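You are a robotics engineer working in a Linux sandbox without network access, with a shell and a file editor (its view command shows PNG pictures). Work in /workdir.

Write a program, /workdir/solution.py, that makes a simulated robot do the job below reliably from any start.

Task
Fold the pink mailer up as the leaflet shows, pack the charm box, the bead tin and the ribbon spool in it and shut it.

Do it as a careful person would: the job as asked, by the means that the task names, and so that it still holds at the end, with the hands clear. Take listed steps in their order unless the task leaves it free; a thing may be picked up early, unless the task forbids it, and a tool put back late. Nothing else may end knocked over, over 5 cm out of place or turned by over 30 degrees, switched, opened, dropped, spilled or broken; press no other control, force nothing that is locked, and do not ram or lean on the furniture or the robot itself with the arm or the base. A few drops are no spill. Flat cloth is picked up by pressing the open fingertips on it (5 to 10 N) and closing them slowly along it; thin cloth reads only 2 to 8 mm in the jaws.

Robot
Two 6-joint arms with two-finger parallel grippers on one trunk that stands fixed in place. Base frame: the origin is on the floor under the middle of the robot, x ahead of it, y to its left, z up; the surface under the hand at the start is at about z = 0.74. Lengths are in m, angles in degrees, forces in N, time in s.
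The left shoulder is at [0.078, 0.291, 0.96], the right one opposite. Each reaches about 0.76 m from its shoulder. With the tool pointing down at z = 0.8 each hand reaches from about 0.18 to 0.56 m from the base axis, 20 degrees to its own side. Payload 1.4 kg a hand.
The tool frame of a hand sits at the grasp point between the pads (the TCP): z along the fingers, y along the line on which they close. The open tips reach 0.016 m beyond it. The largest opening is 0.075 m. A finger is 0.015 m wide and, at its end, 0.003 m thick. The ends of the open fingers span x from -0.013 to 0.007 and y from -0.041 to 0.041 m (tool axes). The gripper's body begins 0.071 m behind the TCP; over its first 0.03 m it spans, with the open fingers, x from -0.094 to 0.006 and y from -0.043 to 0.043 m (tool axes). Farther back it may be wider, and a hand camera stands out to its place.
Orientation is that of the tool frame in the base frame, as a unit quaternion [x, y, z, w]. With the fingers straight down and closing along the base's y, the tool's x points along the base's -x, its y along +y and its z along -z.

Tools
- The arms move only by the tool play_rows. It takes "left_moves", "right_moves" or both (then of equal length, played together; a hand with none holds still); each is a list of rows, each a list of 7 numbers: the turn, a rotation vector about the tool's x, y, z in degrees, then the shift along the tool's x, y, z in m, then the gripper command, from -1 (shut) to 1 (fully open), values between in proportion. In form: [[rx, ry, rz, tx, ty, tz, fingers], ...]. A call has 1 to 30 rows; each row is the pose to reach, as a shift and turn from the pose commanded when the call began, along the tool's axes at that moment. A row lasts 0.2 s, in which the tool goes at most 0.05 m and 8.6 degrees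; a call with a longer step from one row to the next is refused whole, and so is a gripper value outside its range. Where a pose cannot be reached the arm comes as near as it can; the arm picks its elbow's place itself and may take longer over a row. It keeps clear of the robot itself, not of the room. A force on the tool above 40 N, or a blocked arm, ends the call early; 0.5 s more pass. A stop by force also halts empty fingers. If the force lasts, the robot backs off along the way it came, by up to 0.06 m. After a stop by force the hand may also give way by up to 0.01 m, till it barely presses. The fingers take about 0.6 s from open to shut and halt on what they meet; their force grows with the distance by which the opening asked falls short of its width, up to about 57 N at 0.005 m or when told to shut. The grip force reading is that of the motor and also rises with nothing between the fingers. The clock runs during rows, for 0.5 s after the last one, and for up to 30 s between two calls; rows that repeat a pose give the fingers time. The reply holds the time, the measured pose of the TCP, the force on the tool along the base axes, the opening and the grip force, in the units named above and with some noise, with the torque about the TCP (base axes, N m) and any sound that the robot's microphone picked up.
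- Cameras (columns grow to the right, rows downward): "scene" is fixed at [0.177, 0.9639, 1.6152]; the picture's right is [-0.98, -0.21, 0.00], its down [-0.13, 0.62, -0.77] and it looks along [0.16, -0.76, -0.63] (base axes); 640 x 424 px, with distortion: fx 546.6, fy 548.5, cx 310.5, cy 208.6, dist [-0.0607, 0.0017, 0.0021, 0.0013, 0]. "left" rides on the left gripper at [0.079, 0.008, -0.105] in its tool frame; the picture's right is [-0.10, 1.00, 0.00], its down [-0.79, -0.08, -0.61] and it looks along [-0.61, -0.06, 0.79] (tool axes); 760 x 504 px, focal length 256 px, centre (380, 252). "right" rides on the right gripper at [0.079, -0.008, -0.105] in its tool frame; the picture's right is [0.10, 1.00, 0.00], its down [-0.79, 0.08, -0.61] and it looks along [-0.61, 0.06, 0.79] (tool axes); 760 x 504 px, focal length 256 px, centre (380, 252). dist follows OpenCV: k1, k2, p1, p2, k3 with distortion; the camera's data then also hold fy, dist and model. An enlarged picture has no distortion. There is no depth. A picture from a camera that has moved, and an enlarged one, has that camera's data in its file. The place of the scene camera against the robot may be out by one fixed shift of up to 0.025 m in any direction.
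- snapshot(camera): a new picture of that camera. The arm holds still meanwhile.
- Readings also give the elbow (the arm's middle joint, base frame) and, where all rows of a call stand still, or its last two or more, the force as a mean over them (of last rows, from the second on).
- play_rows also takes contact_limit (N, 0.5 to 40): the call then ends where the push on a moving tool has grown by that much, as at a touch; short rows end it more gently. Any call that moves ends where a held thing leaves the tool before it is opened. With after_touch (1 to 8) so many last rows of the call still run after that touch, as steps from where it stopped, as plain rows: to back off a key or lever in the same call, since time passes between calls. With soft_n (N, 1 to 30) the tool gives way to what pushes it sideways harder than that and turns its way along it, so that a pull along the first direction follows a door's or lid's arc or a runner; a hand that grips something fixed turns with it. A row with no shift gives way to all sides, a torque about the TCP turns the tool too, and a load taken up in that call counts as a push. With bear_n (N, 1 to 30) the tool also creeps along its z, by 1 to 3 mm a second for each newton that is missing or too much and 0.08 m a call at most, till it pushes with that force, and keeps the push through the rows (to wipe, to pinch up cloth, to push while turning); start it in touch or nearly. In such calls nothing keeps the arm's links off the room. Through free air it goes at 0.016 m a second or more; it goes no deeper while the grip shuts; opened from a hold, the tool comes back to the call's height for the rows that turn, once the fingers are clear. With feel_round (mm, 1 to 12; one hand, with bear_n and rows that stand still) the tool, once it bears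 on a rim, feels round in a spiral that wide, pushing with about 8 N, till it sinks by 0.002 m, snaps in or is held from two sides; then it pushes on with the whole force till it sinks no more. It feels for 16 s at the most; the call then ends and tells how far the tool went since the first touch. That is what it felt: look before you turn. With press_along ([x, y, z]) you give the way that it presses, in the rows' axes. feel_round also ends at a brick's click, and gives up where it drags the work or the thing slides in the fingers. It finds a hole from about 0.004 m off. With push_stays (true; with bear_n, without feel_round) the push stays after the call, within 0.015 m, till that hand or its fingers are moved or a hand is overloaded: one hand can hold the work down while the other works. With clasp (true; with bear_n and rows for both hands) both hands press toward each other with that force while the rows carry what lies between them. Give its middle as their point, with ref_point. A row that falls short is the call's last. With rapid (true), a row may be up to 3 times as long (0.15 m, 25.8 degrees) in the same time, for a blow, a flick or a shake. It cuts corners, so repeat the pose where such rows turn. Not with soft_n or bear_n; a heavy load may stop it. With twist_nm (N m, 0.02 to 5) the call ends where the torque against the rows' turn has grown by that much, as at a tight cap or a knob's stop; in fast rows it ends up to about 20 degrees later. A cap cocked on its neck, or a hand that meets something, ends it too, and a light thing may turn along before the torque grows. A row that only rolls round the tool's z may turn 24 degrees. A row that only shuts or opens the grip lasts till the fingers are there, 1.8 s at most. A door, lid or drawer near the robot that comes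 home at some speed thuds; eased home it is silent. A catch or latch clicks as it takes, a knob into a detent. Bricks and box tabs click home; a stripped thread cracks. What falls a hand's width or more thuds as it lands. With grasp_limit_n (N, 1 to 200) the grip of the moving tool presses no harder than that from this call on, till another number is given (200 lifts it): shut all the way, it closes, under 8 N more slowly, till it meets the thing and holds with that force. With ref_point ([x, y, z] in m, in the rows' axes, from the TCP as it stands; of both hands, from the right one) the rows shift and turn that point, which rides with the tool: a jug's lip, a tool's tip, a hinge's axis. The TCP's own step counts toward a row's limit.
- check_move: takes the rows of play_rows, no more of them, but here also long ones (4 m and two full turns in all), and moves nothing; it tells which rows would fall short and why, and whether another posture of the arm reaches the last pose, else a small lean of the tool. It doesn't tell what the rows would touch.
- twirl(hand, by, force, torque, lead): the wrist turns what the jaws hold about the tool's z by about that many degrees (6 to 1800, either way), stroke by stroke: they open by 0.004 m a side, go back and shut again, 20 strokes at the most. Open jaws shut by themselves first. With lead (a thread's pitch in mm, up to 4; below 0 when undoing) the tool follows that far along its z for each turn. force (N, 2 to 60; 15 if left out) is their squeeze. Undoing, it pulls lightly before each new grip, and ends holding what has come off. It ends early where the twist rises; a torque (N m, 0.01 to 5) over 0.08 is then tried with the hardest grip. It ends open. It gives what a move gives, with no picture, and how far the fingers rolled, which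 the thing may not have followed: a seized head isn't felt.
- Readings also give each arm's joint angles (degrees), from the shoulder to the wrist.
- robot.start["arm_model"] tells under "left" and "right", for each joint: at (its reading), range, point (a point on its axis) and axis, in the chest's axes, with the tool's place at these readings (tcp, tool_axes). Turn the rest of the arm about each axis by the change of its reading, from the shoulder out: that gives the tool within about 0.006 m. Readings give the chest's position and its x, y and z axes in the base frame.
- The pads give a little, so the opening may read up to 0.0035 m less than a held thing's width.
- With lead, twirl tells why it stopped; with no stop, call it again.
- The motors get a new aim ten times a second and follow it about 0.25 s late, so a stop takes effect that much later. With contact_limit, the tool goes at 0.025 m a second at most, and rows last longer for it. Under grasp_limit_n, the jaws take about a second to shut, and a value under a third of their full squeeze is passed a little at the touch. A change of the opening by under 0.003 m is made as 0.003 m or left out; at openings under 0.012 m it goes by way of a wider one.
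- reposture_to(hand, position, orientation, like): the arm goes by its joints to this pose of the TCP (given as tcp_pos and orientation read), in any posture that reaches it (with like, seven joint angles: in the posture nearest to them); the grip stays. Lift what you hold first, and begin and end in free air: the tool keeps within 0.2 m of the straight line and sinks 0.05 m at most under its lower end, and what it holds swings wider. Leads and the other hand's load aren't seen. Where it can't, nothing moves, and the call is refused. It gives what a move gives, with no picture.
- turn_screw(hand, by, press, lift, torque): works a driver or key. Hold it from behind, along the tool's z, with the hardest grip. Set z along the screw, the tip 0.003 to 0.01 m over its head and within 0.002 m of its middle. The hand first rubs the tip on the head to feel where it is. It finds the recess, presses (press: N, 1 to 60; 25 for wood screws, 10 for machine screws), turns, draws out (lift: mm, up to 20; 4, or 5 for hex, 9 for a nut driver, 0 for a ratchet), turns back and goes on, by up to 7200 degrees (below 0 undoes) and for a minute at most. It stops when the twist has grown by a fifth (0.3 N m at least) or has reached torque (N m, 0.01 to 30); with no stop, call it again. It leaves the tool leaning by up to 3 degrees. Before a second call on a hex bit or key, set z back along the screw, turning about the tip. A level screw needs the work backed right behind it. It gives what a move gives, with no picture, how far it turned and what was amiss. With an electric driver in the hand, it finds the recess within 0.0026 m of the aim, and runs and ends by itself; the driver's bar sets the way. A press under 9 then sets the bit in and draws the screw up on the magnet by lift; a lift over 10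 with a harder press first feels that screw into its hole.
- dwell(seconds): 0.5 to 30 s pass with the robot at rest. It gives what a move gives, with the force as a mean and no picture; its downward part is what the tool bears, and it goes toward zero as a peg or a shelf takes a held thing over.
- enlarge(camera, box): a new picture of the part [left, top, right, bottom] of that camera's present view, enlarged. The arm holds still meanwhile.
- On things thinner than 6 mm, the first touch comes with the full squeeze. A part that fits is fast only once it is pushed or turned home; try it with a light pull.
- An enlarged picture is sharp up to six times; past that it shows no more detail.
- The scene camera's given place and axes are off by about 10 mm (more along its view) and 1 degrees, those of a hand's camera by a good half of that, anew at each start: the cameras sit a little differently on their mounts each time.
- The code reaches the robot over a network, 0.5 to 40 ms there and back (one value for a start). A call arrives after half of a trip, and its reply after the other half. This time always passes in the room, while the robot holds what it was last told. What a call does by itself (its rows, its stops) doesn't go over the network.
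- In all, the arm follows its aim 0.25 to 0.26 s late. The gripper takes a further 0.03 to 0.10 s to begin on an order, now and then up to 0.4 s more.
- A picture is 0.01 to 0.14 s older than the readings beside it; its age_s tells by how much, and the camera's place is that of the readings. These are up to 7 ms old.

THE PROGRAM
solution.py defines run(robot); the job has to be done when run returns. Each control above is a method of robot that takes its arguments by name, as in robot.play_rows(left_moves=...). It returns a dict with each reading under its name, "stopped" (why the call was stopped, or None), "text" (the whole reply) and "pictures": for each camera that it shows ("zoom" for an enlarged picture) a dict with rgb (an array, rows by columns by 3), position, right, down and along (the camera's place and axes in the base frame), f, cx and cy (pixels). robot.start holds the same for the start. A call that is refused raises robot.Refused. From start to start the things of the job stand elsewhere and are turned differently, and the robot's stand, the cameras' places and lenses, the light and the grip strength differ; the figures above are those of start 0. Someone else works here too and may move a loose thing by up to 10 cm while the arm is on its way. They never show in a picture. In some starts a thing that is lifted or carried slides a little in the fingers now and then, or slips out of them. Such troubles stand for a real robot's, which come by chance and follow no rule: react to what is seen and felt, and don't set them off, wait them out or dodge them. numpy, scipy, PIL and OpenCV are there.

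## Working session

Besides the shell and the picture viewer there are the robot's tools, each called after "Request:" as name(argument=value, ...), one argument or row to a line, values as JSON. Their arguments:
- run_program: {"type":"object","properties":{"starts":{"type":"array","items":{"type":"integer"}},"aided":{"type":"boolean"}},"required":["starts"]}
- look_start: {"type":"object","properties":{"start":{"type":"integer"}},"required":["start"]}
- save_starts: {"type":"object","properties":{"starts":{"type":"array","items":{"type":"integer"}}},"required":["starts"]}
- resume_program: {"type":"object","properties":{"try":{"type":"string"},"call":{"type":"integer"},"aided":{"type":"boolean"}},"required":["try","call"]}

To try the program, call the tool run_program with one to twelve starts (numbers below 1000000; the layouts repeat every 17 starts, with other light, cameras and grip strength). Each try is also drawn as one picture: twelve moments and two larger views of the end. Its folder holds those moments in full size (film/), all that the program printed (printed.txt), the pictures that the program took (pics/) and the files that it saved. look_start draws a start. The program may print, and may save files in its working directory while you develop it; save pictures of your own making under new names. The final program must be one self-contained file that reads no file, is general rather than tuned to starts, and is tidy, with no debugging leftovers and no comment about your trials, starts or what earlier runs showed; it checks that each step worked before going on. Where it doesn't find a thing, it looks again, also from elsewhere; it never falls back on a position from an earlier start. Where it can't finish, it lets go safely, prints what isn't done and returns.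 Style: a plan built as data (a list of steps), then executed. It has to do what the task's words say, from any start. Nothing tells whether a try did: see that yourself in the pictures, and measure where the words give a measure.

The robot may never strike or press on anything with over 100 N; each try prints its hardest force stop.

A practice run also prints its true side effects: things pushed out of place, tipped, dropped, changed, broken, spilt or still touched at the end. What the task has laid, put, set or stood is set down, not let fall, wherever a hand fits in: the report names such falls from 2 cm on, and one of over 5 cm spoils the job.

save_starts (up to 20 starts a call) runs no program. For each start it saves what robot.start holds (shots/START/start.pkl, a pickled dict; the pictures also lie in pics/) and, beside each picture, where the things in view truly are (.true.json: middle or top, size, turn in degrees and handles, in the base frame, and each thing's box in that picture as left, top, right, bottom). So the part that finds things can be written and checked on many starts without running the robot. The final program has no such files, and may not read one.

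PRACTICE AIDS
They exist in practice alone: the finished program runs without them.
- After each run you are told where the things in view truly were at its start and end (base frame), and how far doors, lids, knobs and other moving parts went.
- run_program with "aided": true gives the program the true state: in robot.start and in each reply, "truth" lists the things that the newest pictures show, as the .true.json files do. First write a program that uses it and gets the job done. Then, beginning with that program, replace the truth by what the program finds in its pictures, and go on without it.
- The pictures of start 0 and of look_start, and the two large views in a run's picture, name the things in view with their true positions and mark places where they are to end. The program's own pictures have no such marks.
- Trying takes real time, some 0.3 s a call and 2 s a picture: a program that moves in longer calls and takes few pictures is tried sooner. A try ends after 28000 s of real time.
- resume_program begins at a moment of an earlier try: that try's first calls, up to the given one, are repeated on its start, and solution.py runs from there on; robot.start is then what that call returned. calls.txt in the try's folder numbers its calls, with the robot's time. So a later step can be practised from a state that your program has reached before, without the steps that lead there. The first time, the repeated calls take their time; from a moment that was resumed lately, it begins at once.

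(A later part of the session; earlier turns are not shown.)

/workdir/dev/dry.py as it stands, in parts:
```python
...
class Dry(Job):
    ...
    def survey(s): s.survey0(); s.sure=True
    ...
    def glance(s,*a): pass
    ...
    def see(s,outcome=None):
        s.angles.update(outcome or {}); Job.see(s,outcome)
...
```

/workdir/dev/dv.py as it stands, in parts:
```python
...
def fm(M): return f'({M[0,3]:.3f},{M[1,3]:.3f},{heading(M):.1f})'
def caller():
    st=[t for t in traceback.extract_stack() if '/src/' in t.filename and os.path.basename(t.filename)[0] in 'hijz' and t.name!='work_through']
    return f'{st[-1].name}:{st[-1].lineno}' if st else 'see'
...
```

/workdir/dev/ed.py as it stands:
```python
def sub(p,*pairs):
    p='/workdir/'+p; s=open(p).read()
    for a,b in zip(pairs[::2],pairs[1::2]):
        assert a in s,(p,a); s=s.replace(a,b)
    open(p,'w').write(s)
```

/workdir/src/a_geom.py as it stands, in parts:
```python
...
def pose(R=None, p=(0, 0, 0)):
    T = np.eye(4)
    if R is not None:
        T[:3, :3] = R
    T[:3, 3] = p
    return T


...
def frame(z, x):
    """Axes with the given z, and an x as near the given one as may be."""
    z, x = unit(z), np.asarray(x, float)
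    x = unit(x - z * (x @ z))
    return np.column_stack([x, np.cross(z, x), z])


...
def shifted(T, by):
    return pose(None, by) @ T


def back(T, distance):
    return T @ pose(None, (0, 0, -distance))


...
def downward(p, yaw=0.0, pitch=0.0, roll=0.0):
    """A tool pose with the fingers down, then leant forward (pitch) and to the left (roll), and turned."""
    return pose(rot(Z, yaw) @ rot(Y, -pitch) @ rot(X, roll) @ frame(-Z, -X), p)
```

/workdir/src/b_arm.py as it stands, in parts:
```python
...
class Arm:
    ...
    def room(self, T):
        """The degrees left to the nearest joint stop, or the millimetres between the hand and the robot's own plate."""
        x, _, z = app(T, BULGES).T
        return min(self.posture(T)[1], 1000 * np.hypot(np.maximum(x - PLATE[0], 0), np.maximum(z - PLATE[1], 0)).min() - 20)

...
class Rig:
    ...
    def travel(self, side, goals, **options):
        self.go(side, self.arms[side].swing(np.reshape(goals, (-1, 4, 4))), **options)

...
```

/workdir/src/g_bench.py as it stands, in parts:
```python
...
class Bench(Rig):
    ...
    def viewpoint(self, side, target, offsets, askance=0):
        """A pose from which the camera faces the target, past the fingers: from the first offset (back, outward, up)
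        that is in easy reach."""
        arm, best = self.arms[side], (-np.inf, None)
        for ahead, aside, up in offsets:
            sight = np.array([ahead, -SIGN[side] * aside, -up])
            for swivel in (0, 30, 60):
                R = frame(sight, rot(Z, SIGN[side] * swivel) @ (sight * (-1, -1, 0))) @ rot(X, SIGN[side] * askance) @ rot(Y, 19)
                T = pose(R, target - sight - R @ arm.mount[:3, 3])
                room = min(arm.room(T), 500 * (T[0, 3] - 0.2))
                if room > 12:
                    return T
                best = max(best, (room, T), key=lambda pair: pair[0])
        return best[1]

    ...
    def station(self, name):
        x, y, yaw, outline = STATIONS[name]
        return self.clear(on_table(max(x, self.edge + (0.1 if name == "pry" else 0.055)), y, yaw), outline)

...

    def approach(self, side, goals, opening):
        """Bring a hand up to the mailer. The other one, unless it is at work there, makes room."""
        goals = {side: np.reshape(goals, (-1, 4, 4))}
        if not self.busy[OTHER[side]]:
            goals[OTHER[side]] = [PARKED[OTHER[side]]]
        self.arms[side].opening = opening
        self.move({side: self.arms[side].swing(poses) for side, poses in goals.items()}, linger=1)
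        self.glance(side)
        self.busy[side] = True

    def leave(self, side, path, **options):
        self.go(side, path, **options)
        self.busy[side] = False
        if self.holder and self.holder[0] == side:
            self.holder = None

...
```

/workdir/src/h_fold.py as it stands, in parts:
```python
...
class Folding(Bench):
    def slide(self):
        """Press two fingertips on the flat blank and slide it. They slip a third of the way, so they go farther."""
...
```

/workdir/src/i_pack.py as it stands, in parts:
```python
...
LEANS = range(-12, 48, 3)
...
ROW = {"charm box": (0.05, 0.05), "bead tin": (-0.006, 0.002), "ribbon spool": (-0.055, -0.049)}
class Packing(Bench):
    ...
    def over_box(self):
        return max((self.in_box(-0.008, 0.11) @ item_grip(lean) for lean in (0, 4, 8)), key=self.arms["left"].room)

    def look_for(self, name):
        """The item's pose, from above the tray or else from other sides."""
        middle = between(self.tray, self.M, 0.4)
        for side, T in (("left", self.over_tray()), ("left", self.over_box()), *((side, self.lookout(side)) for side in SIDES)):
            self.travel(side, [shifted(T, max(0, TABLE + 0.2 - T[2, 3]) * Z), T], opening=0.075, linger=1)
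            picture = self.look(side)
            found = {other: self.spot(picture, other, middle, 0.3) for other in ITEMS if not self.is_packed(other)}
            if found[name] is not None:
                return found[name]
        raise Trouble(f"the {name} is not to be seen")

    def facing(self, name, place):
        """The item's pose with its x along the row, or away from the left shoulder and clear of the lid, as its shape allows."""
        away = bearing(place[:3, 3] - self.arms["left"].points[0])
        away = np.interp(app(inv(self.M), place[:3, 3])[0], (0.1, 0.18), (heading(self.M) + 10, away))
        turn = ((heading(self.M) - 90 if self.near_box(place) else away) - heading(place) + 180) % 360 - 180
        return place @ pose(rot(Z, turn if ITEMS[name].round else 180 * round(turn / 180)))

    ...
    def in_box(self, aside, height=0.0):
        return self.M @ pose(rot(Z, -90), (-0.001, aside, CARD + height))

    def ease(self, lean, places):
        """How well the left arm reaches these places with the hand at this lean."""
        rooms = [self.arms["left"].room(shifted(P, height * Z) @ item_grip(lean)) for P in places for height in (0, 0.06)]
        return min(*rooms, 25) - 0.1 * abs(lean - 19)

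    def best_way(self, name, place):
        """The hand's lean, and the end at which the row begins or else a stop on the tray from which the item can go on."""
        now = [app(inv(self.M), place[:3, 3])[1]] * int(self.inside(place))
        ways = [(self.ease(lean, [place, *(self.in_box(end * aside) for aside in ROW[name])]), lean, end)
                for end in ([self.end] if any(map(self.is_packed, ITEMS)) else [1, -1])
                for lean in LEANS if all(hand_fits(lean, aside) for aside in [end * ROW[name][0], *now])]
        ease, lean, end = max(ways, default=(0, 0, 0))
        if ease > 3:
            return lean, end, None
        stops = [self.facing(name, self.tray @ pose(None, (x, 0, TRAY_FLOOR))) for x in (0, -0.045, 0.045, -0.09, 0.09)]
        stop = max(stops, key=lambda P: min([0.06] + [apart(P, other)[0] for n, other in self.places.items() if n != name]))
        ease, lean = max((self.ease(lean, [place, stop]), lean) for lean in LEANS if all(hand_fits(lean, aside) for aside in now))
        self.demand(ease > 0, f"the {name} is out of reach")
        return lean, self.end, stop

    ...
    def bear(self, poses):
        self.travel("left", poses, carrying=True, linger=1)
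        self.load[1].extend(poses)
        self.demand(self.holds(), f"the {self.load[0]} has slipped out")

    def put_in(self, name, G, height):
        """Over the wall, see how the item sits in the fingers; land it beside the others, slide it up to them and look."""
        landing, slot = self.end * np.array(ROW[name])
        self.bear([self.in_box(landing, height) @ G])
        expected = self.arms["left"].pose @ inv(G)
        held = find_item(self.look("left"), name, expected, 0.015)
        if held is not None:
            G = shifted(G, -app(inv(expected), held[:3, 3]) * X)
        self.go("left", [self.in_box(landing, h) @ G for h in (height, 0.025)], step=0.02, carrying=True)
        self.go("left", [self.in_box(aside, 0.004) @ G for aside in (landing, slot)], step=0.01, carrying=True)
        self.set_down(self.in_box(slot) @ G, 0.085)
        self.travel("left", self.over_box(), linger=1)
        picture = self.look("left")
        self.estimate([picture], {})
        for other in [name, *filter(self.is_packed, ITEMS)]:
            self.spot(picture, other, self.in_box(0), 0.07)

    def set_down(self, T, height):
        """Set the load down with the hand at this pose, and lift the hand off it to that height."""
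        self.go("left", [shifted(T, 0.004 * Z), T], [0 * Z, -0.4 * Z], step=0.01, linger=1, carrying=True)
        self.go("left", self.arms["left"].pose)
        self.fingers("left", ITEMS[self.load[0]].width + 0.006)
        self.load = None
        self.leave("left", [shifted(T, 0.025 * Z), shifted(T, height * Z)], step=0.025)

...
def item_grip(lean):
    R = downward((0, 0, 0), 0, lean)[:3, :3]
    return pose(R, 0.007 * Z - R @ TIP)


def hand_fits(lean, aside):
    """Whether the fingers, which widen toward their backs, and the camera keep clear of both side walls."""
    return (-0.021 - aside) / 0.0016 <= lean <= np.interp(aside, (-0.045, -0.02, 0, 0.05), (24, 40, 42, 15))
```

```bash
cd /workdir; export OMP_NUM_THREADS=1; cat > /tmp/lk.py <<'EOF'
import sys; sys.argv[0]='dry.py'; sys.path.insert(0,'/workdir/dev')
from dry import *
s=Dry(4); s.survey()
for nm in ('pry','right side','fold'):
  M=s.station(nm); target=app(M,(.04,0,.04))
  for side in ('right',):
    arm=s.arms[side]
    for ahead,aside,up in [(0.13,.26,.31),(.2,.26,.31),(.07,.26,.31),(.13,.33,.31),(.0,.26,.31),(.13,.2,.33)]:
      for ask in (16,0,-16):
        o=f'{nm} {ahead,aside,up} {ask:3d}'
        sight = np.array([ahead, -SIGN[side] * aside, -up])
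        for swivel in (-60,-30,0,30,60,90):
                R = frame(sight, rot(Z, SIGN[side] * swivel) @ (sight * (-1, -1, 0))) @ rot(X, SIGN[side] * ask) @ rot(Y, 19)
                T = pose(R, target - sight - R @ arm.mount[:3, 3]); o+=f' {arm.room(T):4.0f}(x{T[0,3]:.2f})'
        print(o)
EOF
python3 /tmp/lk.py | head -40
```

```text
pry (0.13, 0.26, 0.31)  16  -60(x0.27)  -23(x0.27)  -17(x0.30)  -39(x0.34)  -90(x0.36)  -90(x0.37)
pry (0.13, 0.26, 0.31)   0  -56(x0.29)  -14(x0.31)   -1(x0.33)  -20(x0.35)  -37(x0.36)  -90(x0.36)
pry (0.13, 0.26, 0.31) -16  -49(x0.31)   -1(x0.34)   17(x0.36)   -3(x0.37)  -20(x0.36)  -34(x0.35)
pry (0.2, 0.26, 0.31)  16  -60(x0.22)  -24(x0.23)  -17(x0.25)  -33(x0.29)  -41(x0.31)  -42(x0.32)
pry (0.2, 0.26, 0.31)   0  -60(x0.24)  -14(x0.26)   -1(x0.28)  -16(x0.30)  -25(x0.31)  -28(x0.31)
pry (0.2, 0.26, 0.31) -16  -54(x0.27)    0(x0.29)   17(x0.31)   -0(x0.31)  -12(x0.30)  -19(x0.29)
pry (0.07, 0.26, 0.31)  16  -58(x0.31)  -30(x0.31)  -21(x0.34)  -90(x0.37)  -90(x0.40)  -90(x0.41)
pry (0.07, 0.26, 0.31)   0  -62(x0.33)  -22(x0.34)   -4(x0.37)  -31(x0.39)  -90(x0.41)  -90(x0.41)
pry (0.07, 0.26, 0.31) -16  -57(x0.35)  -10(x0.38)   14(x0.40)   -9(x0.42)  -90(x0.41)  -90(x0.40)
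pry (0.13, 0.33, 0.31)  16  -40(x0.27)  -49(x0.27)  -31(x0.29)  -90(x0.33)  -90(x0.35)  -90(x0.37)
pry (0.13, 0.33, 0.31)   0  -41(x0.29)  -43(x0.30)  -15(x0.32)  -90(x0.35)  -90(x0.36)  -90(x0.36)
pry (0.13, 0.33, 0.31) -16  -39(x0.30)  -32(x0.33)    4(x0.36)  -24(x0.37)  -90(x0.36)  -90(x0.35)
pry (0.0, 0.26, 0.31)  16  -46(x0.36)  -43(x0.36)  -30(x0.38)  -90(x0.41)  -90(x0.44)  -90(x0.46)
pry (0.0, 0.26, 0.31)   0  -48(x0.38)  -36(x0.39)  -13(x0.41)  -90(x0.44)  -90(x0.45)  -90(x0.46)
pry (0.0, 0.26, 0.31) -16  -50(x0.39)  -26(x0.42)    6(x0.44)  -90(x0.46)  -90(x0.47)  -90(x0.46)
pry (0.13, 0.2, 0.33)  16  -29(x0.27)    3(x0.28)  -12(x0.31)  -26(x0.34)  -34(x0.37)  -32(x0.38)
pry (0.13, 0.2, 0.33)   0  -21(x0.30)   15(x0.32)    4(x0.34)  -11(x0.36)  -21(x0.37)  -23(x0.36)
pry (0.13, 0.2, 0.33) -16  -11(x0.32)   25(x0.35)   20(x0.37)    2(x0.37)  -11(x0.36)  -19(x0.35)
right side (0.13, 0.26, 0.31)  16  -61(x0.25)  -23(x0.26)  -16(x0.28)  -34(x0.32)  -44(x0.34)  -47(x0.36)
right side (0.13, 0.26, 0.31)   0  -57(x0.28)  -13(x0.29)    0(x0.32)  -16(x0.34)  -28(x0.35)  -33(x0.35)
right side (0.13, 0.26, 0.31) -16  -50(x0.30)   -0(x0.32)   18(x0.35)   -0(x0.36)  -14(x0.35)  -23(x0.34)
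right side (0.2, 0.26, 0.31)  16  -57(x0.20)  -24(x0.21)  -17(x0.24)  -30(x0.27)  -36(x0.29)  -37(x0.30)
right side (0.2, 0.26, 0.31)   0  -60(x0.23)  -15(x0.24)   -1(x0.27)  -14(x0.29)  -21(x0.29)  -24(x0.29)
right side (0.2, 0.26, 0.31) -16  -60(x0.25)   -0(x0.27)   16(x0.29)    1(x0.30)   -9(x0.29)  -15(x0.28)
right side (0.07, 0.26, 0.31)  16  -58(x0.30)  -29(x0.30)  -19(x0.32)  -44(x0.36)  -90(x0.38)  -90(x0.40)
right side (0.07, 0.26, 0.31)   0  -62(x0.32)  -21(x0.33)   -2(x0.35)  -23(x0.38)  -90(x0.39)  -90(x0.39)
right side (0.07, 0.26, 0.31) -16  -57(x0.34)   -9(x0.36)   16(x0.39)   -5(x0.40)  -32(x0.40)  -90(x0.39)
right side (0.13, 0.33, 0.31)  16  -38(x0.25)  -50(x0.25)  -28(x0.28)  -90(x0.31)  -90(x0.34)  -90(x0.35)
right side (0.13, 0.33, 0.31)   0  -39(x0.27)  -44(x0.28)  -14(x0.31)  -38(x0.33)  -90(x0.34)  -90(x0.35)
right side (0.13, 0.33, 0.31) -16  -36(x0.29)  -34(x0.31)    5(x0.34)  -16(x0.35)  -90(x0.35)  -90(x0.34)
right side (0.0, 0.26, 0.31)  16  -46(x0.35)  -42(x0.34)  -26(x0.36)  -90(x0.39)  -90(x0.42)  -90(x0.44)
right side (0.0, 0.26, 0.31)   0  -49(x0.36)  -35(x0.37)  -10(x0.39)  -90(x0.42)  -90(x0.44)  -90(x0.44)
right side (0.0, 0.26, 0.31) -16  -50(x0.38)  -25(x0.40)    9(x0.43)  -19(x0.45)  -90(x0.45)  -90(x0.44)
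right side (0.13, 0.2, 0.33)  16  -26(x0.26)    2(x0.27)  -11(x0.29)  -23(x0.33)  -28(x0.35)  -26(x0.36)
right side (0.13, 0.2, 0.33)   0  -19(x0.28)   17(x0.30)    5(x0.32)   -8(x0.34)  -16(x0.35)  -18(x0.35)
right side (0.13, 0.2, 0.33) -16   -8(x0.31)   28(x0.33)   20(x0.35)    4(x0.36)   -8(x0.35)  -14(x0.33)
fold (0.13, 0.26, 0.31)  16  -49(x0.24)  -10(x0.25)  -12(x0.27)  -25(x0.31)  -32(x0.33)  -32(x0.35)
fold (0.13, 0.26, 0.31)   0  -43(x0.27)    0(x0.28)    4(x0.31)   -9(x0.33)  -17(x0.34)  -20(x0.34)
fold (0.13, 0.26, 0.31) -16  -33(x0.29)   14(x0.31)   21(x0.34)    5(x0.35)   -7(x0.34)  -13(x0.33)
fold (0.2, 0.26, 0.31)  16  -58(x0.19)   -9(x0.20)  -13(x0.23)  -24(x0.26)  -28(x0.28)  -27(x0.29)
```

```bash
cd /workdir; export OMP_NUM_THREADS=1; python3 - <<'EOF'
import sys; sys.path.insert(0,'dev')
from ed import sub
sub('src/g_bench.py','''            for swivel in (0, 30, 60):
                R = frame(sight, rot(Z, SIGN[side] * swivel) @ (sight * (-1, -1, 0))) @ rot(X, SIGN[side] * askance) @ rot(Y, 19)
''','''            for swivel, turn in product((0, 30, -30, 60), (askance, -askance)):
                R = frame(sight, rot(Z, SIGN[side] * swivel) @ (sight * (-1, -1, 0))) @ rot(X, turn) @ rot(Y, 19)
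''')
EOF
time python3 dev/dry.py
```

```text
4 TROUBLE pack the charm box the left hand cannot reach [0.334 -0.163 0.876] [119, 150]
15 TROUBLE pack the charm box the left hand cannot reach [0.327 -0.138 0.876] [119, 150]
fold_ear:180 plater all 8..8
put_in:148 l-RIW all 6..7
set_down:158 l-LIW all 3..7
set_down:159 l-LIW 0:8 3:6 4:6 5:5 6:8 7:8 8:6 13:8 14:8
set_down:158 l-RIW 1:5 2:5 10:5 11:5 12:5 15:5
set_down:159 l-RIW 1:7 2:7 10:7 11:7 12:7 15:7
put_in:148 l-LIW 1:6 5:5 11:6 12:6
pack:102 l-LLW 2:7 7:5 11:8
tip_up:94 platel 3:5
see(find the mailer rooml 4:-4
slide:42 rooml 4:-11
slide:45 rooml 4:-4
slide:46 rooml 4:1
straighten:202 roomr 4:2
bear:135 rooml 5:0
set_down:158 l-LOW 5:6
set_down:159 l-LOW 5:7
set_down:162 l-LID 6:8 13:8
slide:47 plater 7:6 9:5
take:123 l-LLW 11:7
real	1m26.867s
user	2m41.488s
sys	0m0.355s
```

```bash
cd /workdir; export OMP_NUM_THREADS=1; sed -n 150p src/i_pack.py; python3 dev/dry.py 4 | cut -c1-260; FROM=charm python3 dev/dry.py 15 | cut -c1-260
```

```text
        self.travel("left", self.over_box(), linger=1)
{'pry': '(0.381,-0.250,-26.0)', 'fold': '(0.375,-0.165,-65.0)', 'right ears': '(0.375,-0.250,-9.0)', 'left ears': '(0.360,-0.250,-3.0)', 'right side': '(0.362,-0.255,4.0)', 'left side': '(0.368,-0.185,-2.0)', 'pack': '(0.336,-0.155,-12.0)', 'wings': '(0.336,-0
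see(find the mailer) rooml:-4@0r20/22
slide:42 rooml:-11@0r8/14
slide:45 rooml:-4@0r0/3
slide:46 rooml:1@0r0/4
fold_ear:180 plater:8@132r2/5
straighten:202 roomr:2@0r2/3
set_down:159 l-LIW:6@73r0/1
TROUBLE pack the charm box the left hand cannot reach [0.334 -0.163 0.876] [119, 150]
443 1636 {}
{'pry': '(0.375,-0.205,-26.0)', 'fold': '(0.375,-0.120,-65.0)', 'right ears': '(0.375,-0.235,-9.0)', 'left ears': '(0.360,-0.240,-3.0)', 'right side': '(0.362,-0.235,4.0)', 'left side': '(0.368,-0.185,-2.0)', 'pack': '(0.330,-0.130,-12.0)', 'wings': '(0.330,-0
put_in:148 l-RIW:6@76r2/4
set_down:158 l-RIW:5@76r1/3
set_down:159 l-RIW:7@76r0/1
TROUBLE pack the charm box the left hand cannot reach [0.327 -0.138 0.876] [119, 150]
51 181 {}
```

```bash
cd /workdir; export OMP_NUM_THREADS=1; python3 - <<'EOF'
import sys; sys.path.insert(0,'dev')
from ed import sub
sub('src/i_pack.py','''        return max((self.in_box(-0.008, 0.11) @ item_grip(lean) for lean in (0, 4, 8)), key=self.arms["left"].room)
''','''        """A pose of the left hand from which its camera sees the box's floor, as steeply as the arm allows."""
        arm = self.arms["left"]
        cameras = [self.in_box(0.079 + 0.22 * sin(lean - 3), 0.24) @ downward((0, 0, 0), 0, lean) for lean in (0, 6, 12, 18, 24)]
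        return max((C @ pose(None, -arm.mount[:3, 3]) for C in cameras), key=lambda T: min(arm.room(T), 8))
''')
EOF
cat dev/plan.py | head -70; for k in 4 15; do FROM=charm python3 dev/dry.py $k | cut -c1-260 | tail -n +2; done
```

```text
import sys; sys.path.insert(0,'/workdir/dev')
from dv import *
def hand_cloud(w=0.0,side='right'):
    P=[]
    zs=[16,12,8,2,-4,-10,-18,-26,-34,-42,-52,-60,-68]
    for z in zs:
        x0=np.interp(-z,[-16,8,42,52,68],[-7,-27,-62,-96,-96]); t=np.interp(-z,[-16,8,42,52,68],[3.3,7,24,27,29])
        for x in np.linspace(x0,7,max(2,int((7-x0)/12)+2)):
            for s in(1,-1):
                P.append((x,s*(t+w*500),z,0))
                if w>0.01 or x in(x0,7): P.append((x,s*w*500,z,0))
    for x in np.linspace(-85,-4,6):
        for y in np.linspace(-33,33,5):
            if x in(-85,-4) or abs(y)==33: P.append((x,y,-80,11))
    P+=[(-44,0,z,30) for z in(-110,-135,-160,-180)]+[(-84,0,-100,16)]+[(x,0,-123,7) for x in range(-10,70,12)]+[(84,8*SIGN[side],-118,20)]
    P=np.array(P,float)/1000
    return P[:,:3],P[:,3]
def ik(side,T):
    """vectorised; returns room (deg), q-ish, extra spheres"""
    R=T[:,:3,:3]; W=T[:,:3,3]+R@np.array([-.044,0,-.167]); b=np.array([.06,.3*SIGN[side],.96])
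    d=W-b; r=np.hypot(d[:,0],d[:,1]); e=np.c_[d[:,:2]/r[:,None],0*r]; n=np.cross(Z,e); z=R[:,:,2]
    zr=(z*e).sum(1); zn=(z*n).sum(1); pitch=np.degrees(np.arctan2(-z[:,2],zr)); j5=np.degrees(np.arcsin(np.clip(zn,-1,1)))
    d4=e*cos(pitch)[:,None]-Z*sin(pitch)[:,None]; a5=-e*sin(pitch)[:,None]-Z*cos(pitch)[:,None]
    j6=np.degrees(np.arctan2((np.cross(a5,R[:,:,0])*z).sum(1),(a5*R[:,:,0]).sum(1)))
    pr=r-.02-.0737*cos(pitch); pz=d[:,2]+.0737*sin(pitch); D=np.hypot(pr,pz); L1,L2=.264,.2522
    c=(D*D-L1*L1-L2*L2)/(2*L1*L2); bend=np.degrees(np.arccos(np.clip(c,-1,1)))
    up=np.degrees(np.arctan2(pz,pr)+np.arctan2(L2*sin(bend),L1+L2*cos(bend))); j2=90-up; j3=bend+13.7; j4=pitch-j2-(j3-90)
    room=np.min([88-abs(j4),75-abs(j5),118-abs(j6),j3-35,175-j3,118-j2],axis=0); room[c>1]=-30
    J4=W-.0737*d4; El=b+e*(.02+L1*cos(up))[:,None]+Z*(L1*sin(up))[:,None]
    ex=np.stack([W-a5*.04,W-a5*.062,J4,J4*.8+El*.2,J4*.6+El*.4,J4*.4+El*.6,J4*.2+El*.8,El],1)
    return room,np.c_[j2,j3,j4,j5,j6],ex
EXR=np.array([.03,.03,.042,.035,.035,.035,.035,.045])
def panel_dist(P,poses,names=None):
    out={}
    for n,T in poses.items():
        if names is not None and n not in names: continue
        L=(P-T[:3,3].astype(np.float32))@T[:3,:3].astype(np.float32); C=PANELS[n].corners[:,:2]; E=np.roll(C,-1,0)-C
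        N=np.c_[E[:,1],-E[:,0]]/np.linalg.norm(E,axis=1)[:,None]
        d2=(L[...,:2]@N.T.astype(np.float32)-(N*C).sum(1).astype(np.float32)).max(-1)
        out[n]=np.hypot(np.maximum(d2,0),L[...,2])-CARD/2
    return out
def body(side,T,w,M):
    """points (box frame) and radii of hands at box-frame poses T"""
    P,r=hand_cloud(w,side); room,q,ex=ik(side,M@T)
    pts=np.concatenate([np.einsum('nij,pj->npi',T[:,:3,:3],P)+T[:,None,:3,3],app(inv(M),ex)],1)
    far=np.r_[np.minimum(np.linalg.norm(P-(0,w/2,.016),axis=1),np.linalg.norm(P-(0,-w/2,.016),axis=1)),np.full(len(EXR),.2)]
    return pts.astype(np.float32),np.r_[r,EXR],far,room,q
def gaps(side,T,w,M,angles,other=None,skip=(),near=0.012):
    """clearances (m) per obstacle, as dict of (N,P) arrays"""
    pts,r,far,room,q=body(side,T,w,M)
    g={n:d-r for n,d in panel_dist(pts,fold(angles)).items() if n not in skip}
    g['table']=pts[...,2]-r
    Wd=app(M,pts); g['plate']=np.hypot(np.maximum(Wd[...,0]-.175,0),np.maximum(np.maximum(.775-Wd[...,2],Wd[...,2]-.86),0))-r
    if other is not None:
        from scipy.spatial import cKDTree
        op,orr,_,_,_=body(other[0],other[1][None],other[2],M); op=op[0]
        sm=orr==0; d=cKDTree(op[sm]).query(pts,distance_upper_bound=.1)[0]
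        big=(np.linalg.norm(pts[:,:,None]-op[~sm],axis=-1)-orr[~sm]).min(-1)
        g['other']=np.minimum(d,big)-r-.018
    return g,far,room,q
def show(tag,side,T,w,Ms,angles,other=None,skip=()):
    res={};rooms=[]
    for M in Ms:
        g,far,room,q=gaps(side,T[None],w,M,angles,other,skip); rooms.append(room[0])
        for n,d in g.items():
            d=np.where(far>0.02,d[0],1); i=d.argmin()
            if d[i]<res.get(n,(1,))[0]: res[n]=(d[i],far[i])
    inv_={v:k for k,v in ABB.items()}
    low=' '.join(f'{inv_.get(n,n)}:{d*1000:.0f}@{f*1000:.0f}' for n,(d,f) in sorted(res.items(),key=lambda x:x[1]) if d<0.016)
    print(f'{tag:9s}z{np.round(T[:3,2],2)} x{np.round(T[:3,0],2)} room',np.round(rooms).astype(int),'q',np.round(q[0]).astype(int),low)
set_down:162 l-LIW:6@73r0/1
TROUBLE pack the ribbon spool the left hand cannot reach [0.325 -0.202 0.843] [122, 145]
122 437 {'pack the rib': 2}
The mailer is folded, packed and shut.
put_in:151 l-RIW:6@76r2/4
set_down:161 l-RIW:5@76r1/3
set_down:162 l-RIW:7@76r0/1
put_in:151 l-LIW:5@73r2/4
232 724 {}
```

```bash
cd /workdir; export OMP_NUM_THREADS=1; cat > /tmp/lk.py <<'EOF'
import sys; sys.argv[0]='dry.py'; sys.path.insert(0,'/workdir/dev')
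from dry import *
print(TRAY_HALF)
for k in range(17):
    s=Dry(k); s.survey(); s.M=s.station('pack'); o=f'{k} tray {fm(s.tray)} edge {s.edge:.3f} pack {fm(s.M)}'
    if k in (4,15,1,5):
      for n in ITEMS:
        P=s.facing(n,s.items[n]); o+=f'\n    {n} {fm(P)}'
        for end in (1,-1):
            w=[(s.ease(lean,[P,*(s.in_box(end*a) for a in ROW[n])]),lean) for lean in LEANS if hand_fits(lean,end*ROW[n][0])]
            w2=[(s.ease(lean,[*(s.in_box(end*a) for a in ROW[n])]),lean) for lean in LEANS if hand_fits(lean,end*ROW[n][0])]
            o+=f' end{end} {np.round(max(w),1)} boxonly {np.round(max(w2),1)}'
    print(o)
EOF
python3 /tmp/lk.py; sed -n 145p src/i_pack.py
```

```text
[0.145 0.06]
0 tray (0.372,0.225,-174.9) edge 0.164 pack (0.330,-0.035,-12.0)
1 tray (0.466,0.110,-174.9) edge 0.251 pack (0.330,-0.095,-12.0)
    charm box (0.377,0.102,9.0) end1 [24.6 15] boxonly [24.6 15] end-1 [24.8 21] boxonly [24.8 21]
    bead tin (0.466,0.110,-2.0) end1 [24.9 18] boxonly [24.9 18] end-1 [24.9 18] boxonly [24.9 18]
    ribbon spool (0.556,0.118,-19.4) end1 [24.5 24] boxonly [24.5 24] end-1 [24.6 15] boxonly [24.6 15]
2 tray (0.376,0.199,-13.2) edge 0.162 pack (0.330,-0.035,-12.0)
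3 tray (0.422,0.152,167.1) edge 0.213 pack (0.330,-0.050,-12.0)
4 tray (0.548,0.051,-176.8) edge 0.281 pack (0.336,-0.155,-12.0)
    charm box (0.458,0.046,7.0) end1 [24.6 15] boxonly [24.6 15] end-1 [12.5 24] boxonly [12.5 24]
    bead tin (0.548,0.051,-22.1) end1 [24.8 21] boxonly [24.9 18] end-1 [24.8 21] boxonly [24.9 18]
    ribbon spool (0.638,0.056,-22.9) end1 [-90.5 24] boxonly [5.6 24] end-1 [-90.4 15] boxonly [24.6 15]
5 tray (0.512,0.115,9.9) edge 0.266 pack (0.330,-0.105,-12.0)
    charm box (0.601,0.130,14.0) end1 [-90.4 15] boxonly [24.6 15] end-1 [21.8 24] boxonly [24.8 21]
    bead tin (0.512,0.115,-10.2) end1 [24.9 18] boxonly [24.9 18] end-1 [24.9 18] boxonly [24.9 18]
    ribbon spool (0.423,0.099,-2.0) end1 [24.5 24] boxonly [24.5 24] end-1 [24.6 15] boxonly [24.6 15]
6 tray (0.340,0.211,174.3) edge 0.166 pack (0.330,-0.035,-12.0)
7 tray (0.392,0.172,-173.9) edge 0.261 pack (0.330,-0.035,-12.0)
8 tray (0.445,0.246,175.9) edge 0.272 pack (0.330,-0.035,-12.0)
9 tray (0.356,0.168,165.2) edge 0.157 pack (0.330,-0.050,-12.0)
10 tray (0.363,0.201,-7.0) edge 0.206 pack (0.330,-0.035,-12.0)
11 tray (0.464,0.154,168.4) edge 0.276 pack (0.331,-0.035,-12.0)
12 tray (0.459,0.166,-179.4) edge 0.273 pack (0.330,-0.035,-12.0)
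13 tray (0.337,0.195,-179.4) edge 0.182 pack (0.330,-0.035,-12.0)
14 tray (0.360,0.162,-177.8) edge 0.099 pack (0.330,-0.035,-12.0)
15 tray (0.440,0.096,-163.9) edge 0.222 pack (0.330,-0.130,-12.0)
    charm box (0.353,0.071,20.0) end1 [24.6 15] boxonly [24.6 15] end-1 [24.8 21] boxonly [24.8 21]
    bead tin (0.440,0.096,-2.0) end1 [24.9 18] boxonly [24.9 18] end-1 [24.9 18] boxonly [24.9 18]
    ribbon spool (0.526,0.121,-11.4) end1 [24.5 24] boxonly [24.5 24] end-1 [24.6 15] boxonly [24.6 15]
16 tray (0.355,0.154,-177.4) edge 0.138 pack (0.330,-0.040,-12.0)
        self.bear([self.in_box(landing, height) @ G])
```

```bash
cd /workdir; export OMP_NUM_THREADS=1; python3 - <<'EOF'
import sys; sys.path.insert(0,'dev')
from ed import sub
sub('src/i_pack.py','for height in (0, 0.06)]','for height in (0, 0.05)]',
'''        ways = [(self.ease(lean, [place, *(self.in_box(end * aside) for aside in ROW[name])]), lean, end)
''','''        ways = [(self.ease(lean, [place, shifted(place, 0.03 * Z), self.in_box(end * ROW[name][0])]), lean, end)
''',
'self.bear([self.in_box(landing, height) @ G])','self.bear([self.in_box(0.6 * landing, height) @ G])',
'for h in (height, 0.025)], step=0.02','for h in (min(height, 0.05), 0.025)], step=0.02')
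EOF
FROM=charm python3 dev/dry.py | cut -c1-260; cat > /tmp/lk.py <<'EOF'
import sys; sys.argv[0]='dry.py'; sys.path.insert(0,'/workdir/dev')
from dry import *
s=Dry(4)
old=s.plan_rows
def pr(arm,path,pushes,step):
    rows=old(arm,path,pushes,step)
    if arm.side=='left':
        q=np.array([r[0] for r in rows]); room=np.minimum(q-arm.limits[:,0],arm.limits[:,1]-q); room[:,2]-=15
        i=room.min(1).argmin(); print(caller(),len(rows),i,np.round(q[i]),np.round(room[i].min()),np.round(q[-1]))
    return rows
s.plan_rows=pr
s.survey(); s.tries['x']=1; s.see(); s.attempt=1; s.slide()
EOF
python3 /tmp/lk.py
```

```text
put_in:153 hands all -25..-23
put_in:151 l-RIW all 5..7
set_down:161 l-LIW all 3..7
set_down:162 l-LIW 0:8 5:5 6:8 7:8 8:8 13:8 14:8
set_down:161 l-RIW 1:5 2:5 10:5 11:5 12:5 15:5
set_down:162 l-RIW 1:7 2:7 10:7 11:7 12:7 15:7
put_in:151 l-LIW 1:5 5:5 11:5 12:5 15:4
put_in:150 rooml 4:-8
put_in:151 rooml 4:0
set_down:165 rooml 4:-20
put_in:153 rooml 4:-10
fold_wings:33 roomr 4:0
bear:138 rooml 5:0
set_down:161 l-LOW 5:6
set_down:162 l-LOW 5:7
set_down:165 l-LID 6:7 13:7
pack:105 l-LLW 7:6
take:126 l-LLW 11:7
see 4 3 [-6 -1 108 73 90 -6] 15.0 [-6 -1 108 73 90 -6]
see 21 20 [63 50 32 61 114 -35] 15.0 [63 50 32 61 114 -35]
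slide:42 9 8 [43 76 24 38 90 0] 7.0 [43 76 24 38 90 0]
slide:45 3 0 [43 75 30 33 90 0] 13.0 [43 78 35 25 90 0]
slide:46 3 0 [43 79 35 25 90 0] 18.0 [43 79 35 24 90 0]
slide:47 9 0 [43 79 35 24 90 0] 18.0 [45 60 68 26 90 0]
slide:49 5 4 [45 53 62 39 90 0] 45.0 [45 53 62 39 90 0]
```

```bash
cd /workdir; export OMP_NUM_THREADS=1; python3 - <<'EOF'
import sys; sys.path.insert(0,'dev')
from ed import sub
sub('src/i_pack.py','self.leave("left", [shifted(T, 0.025 * Z), shifted(T, height * Z)], step=0.025)','self.leave("left", [back(T, rise / -T[2, 2]) for rise in (0.025, height)], step=0.025)',
'self.travel(side, [shifted(T, max(0, TABLE + 0.2 - T[2, 3]) * Z), T], opening=0.075, linger=1)','self.come(side, [shifted(T, max(0, TABLE + 0.2 - T[2, 3]) * Z), T], 0.075)')
sub('src/g_bench.py','''    def approach(self, side, goals, opening):
        """Bring a hand up to the mailer. The other one, unless it is at work there, makes room."""
''','''    def come(self, side, goals, opening):
        """Take a hand through these poses. The other one, unless it is at work on the mailer, makes room."""
''','''for side, poses in goals.items()}, linger=1)
        self.glance(side)
''','''for side, poses in goals.items()}, linger=1)

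    def approach(self, side, goals, opening):
        self.come(side, goals, opening)
        self.glance(side)
''')
EOF
FROM=charm python3 dev/dry.py | cut -c1-260
```

```text
put_in:151 l-RIW all 5..7
set_down:161 l-LIW all 3..7
set_down:162 l-LIW 0:8 5:5 6:8 7:8 8:8 13:8 14:8
set_down:161 l-RIW 1:5 2:5 10:5 11:5 12:5 15:5
set_down:162 l-RIW 1:7 2:7 10:7 11:7 12:7 15:7
set_down:165 l-LID 1:7 2:8 5:7 6:4 10:8 11:8 12:8 13:4 15:7
put_in:151 l-LIW 1:5 5:5 11:5 12:5 15:4
put_in:150 rooml 4:-8
put_in:151 rooml 4:0
fold_wings:33 roomr 4:0
bear:138 rooml 5:0
set_down:161 l-LOW 5:6
set_down:162 l-LOW 5:7
set_down:165 l-BW 6:8 13:8
pack:105 l-LLW 7:6
take:126 l-LLW 11:7
```

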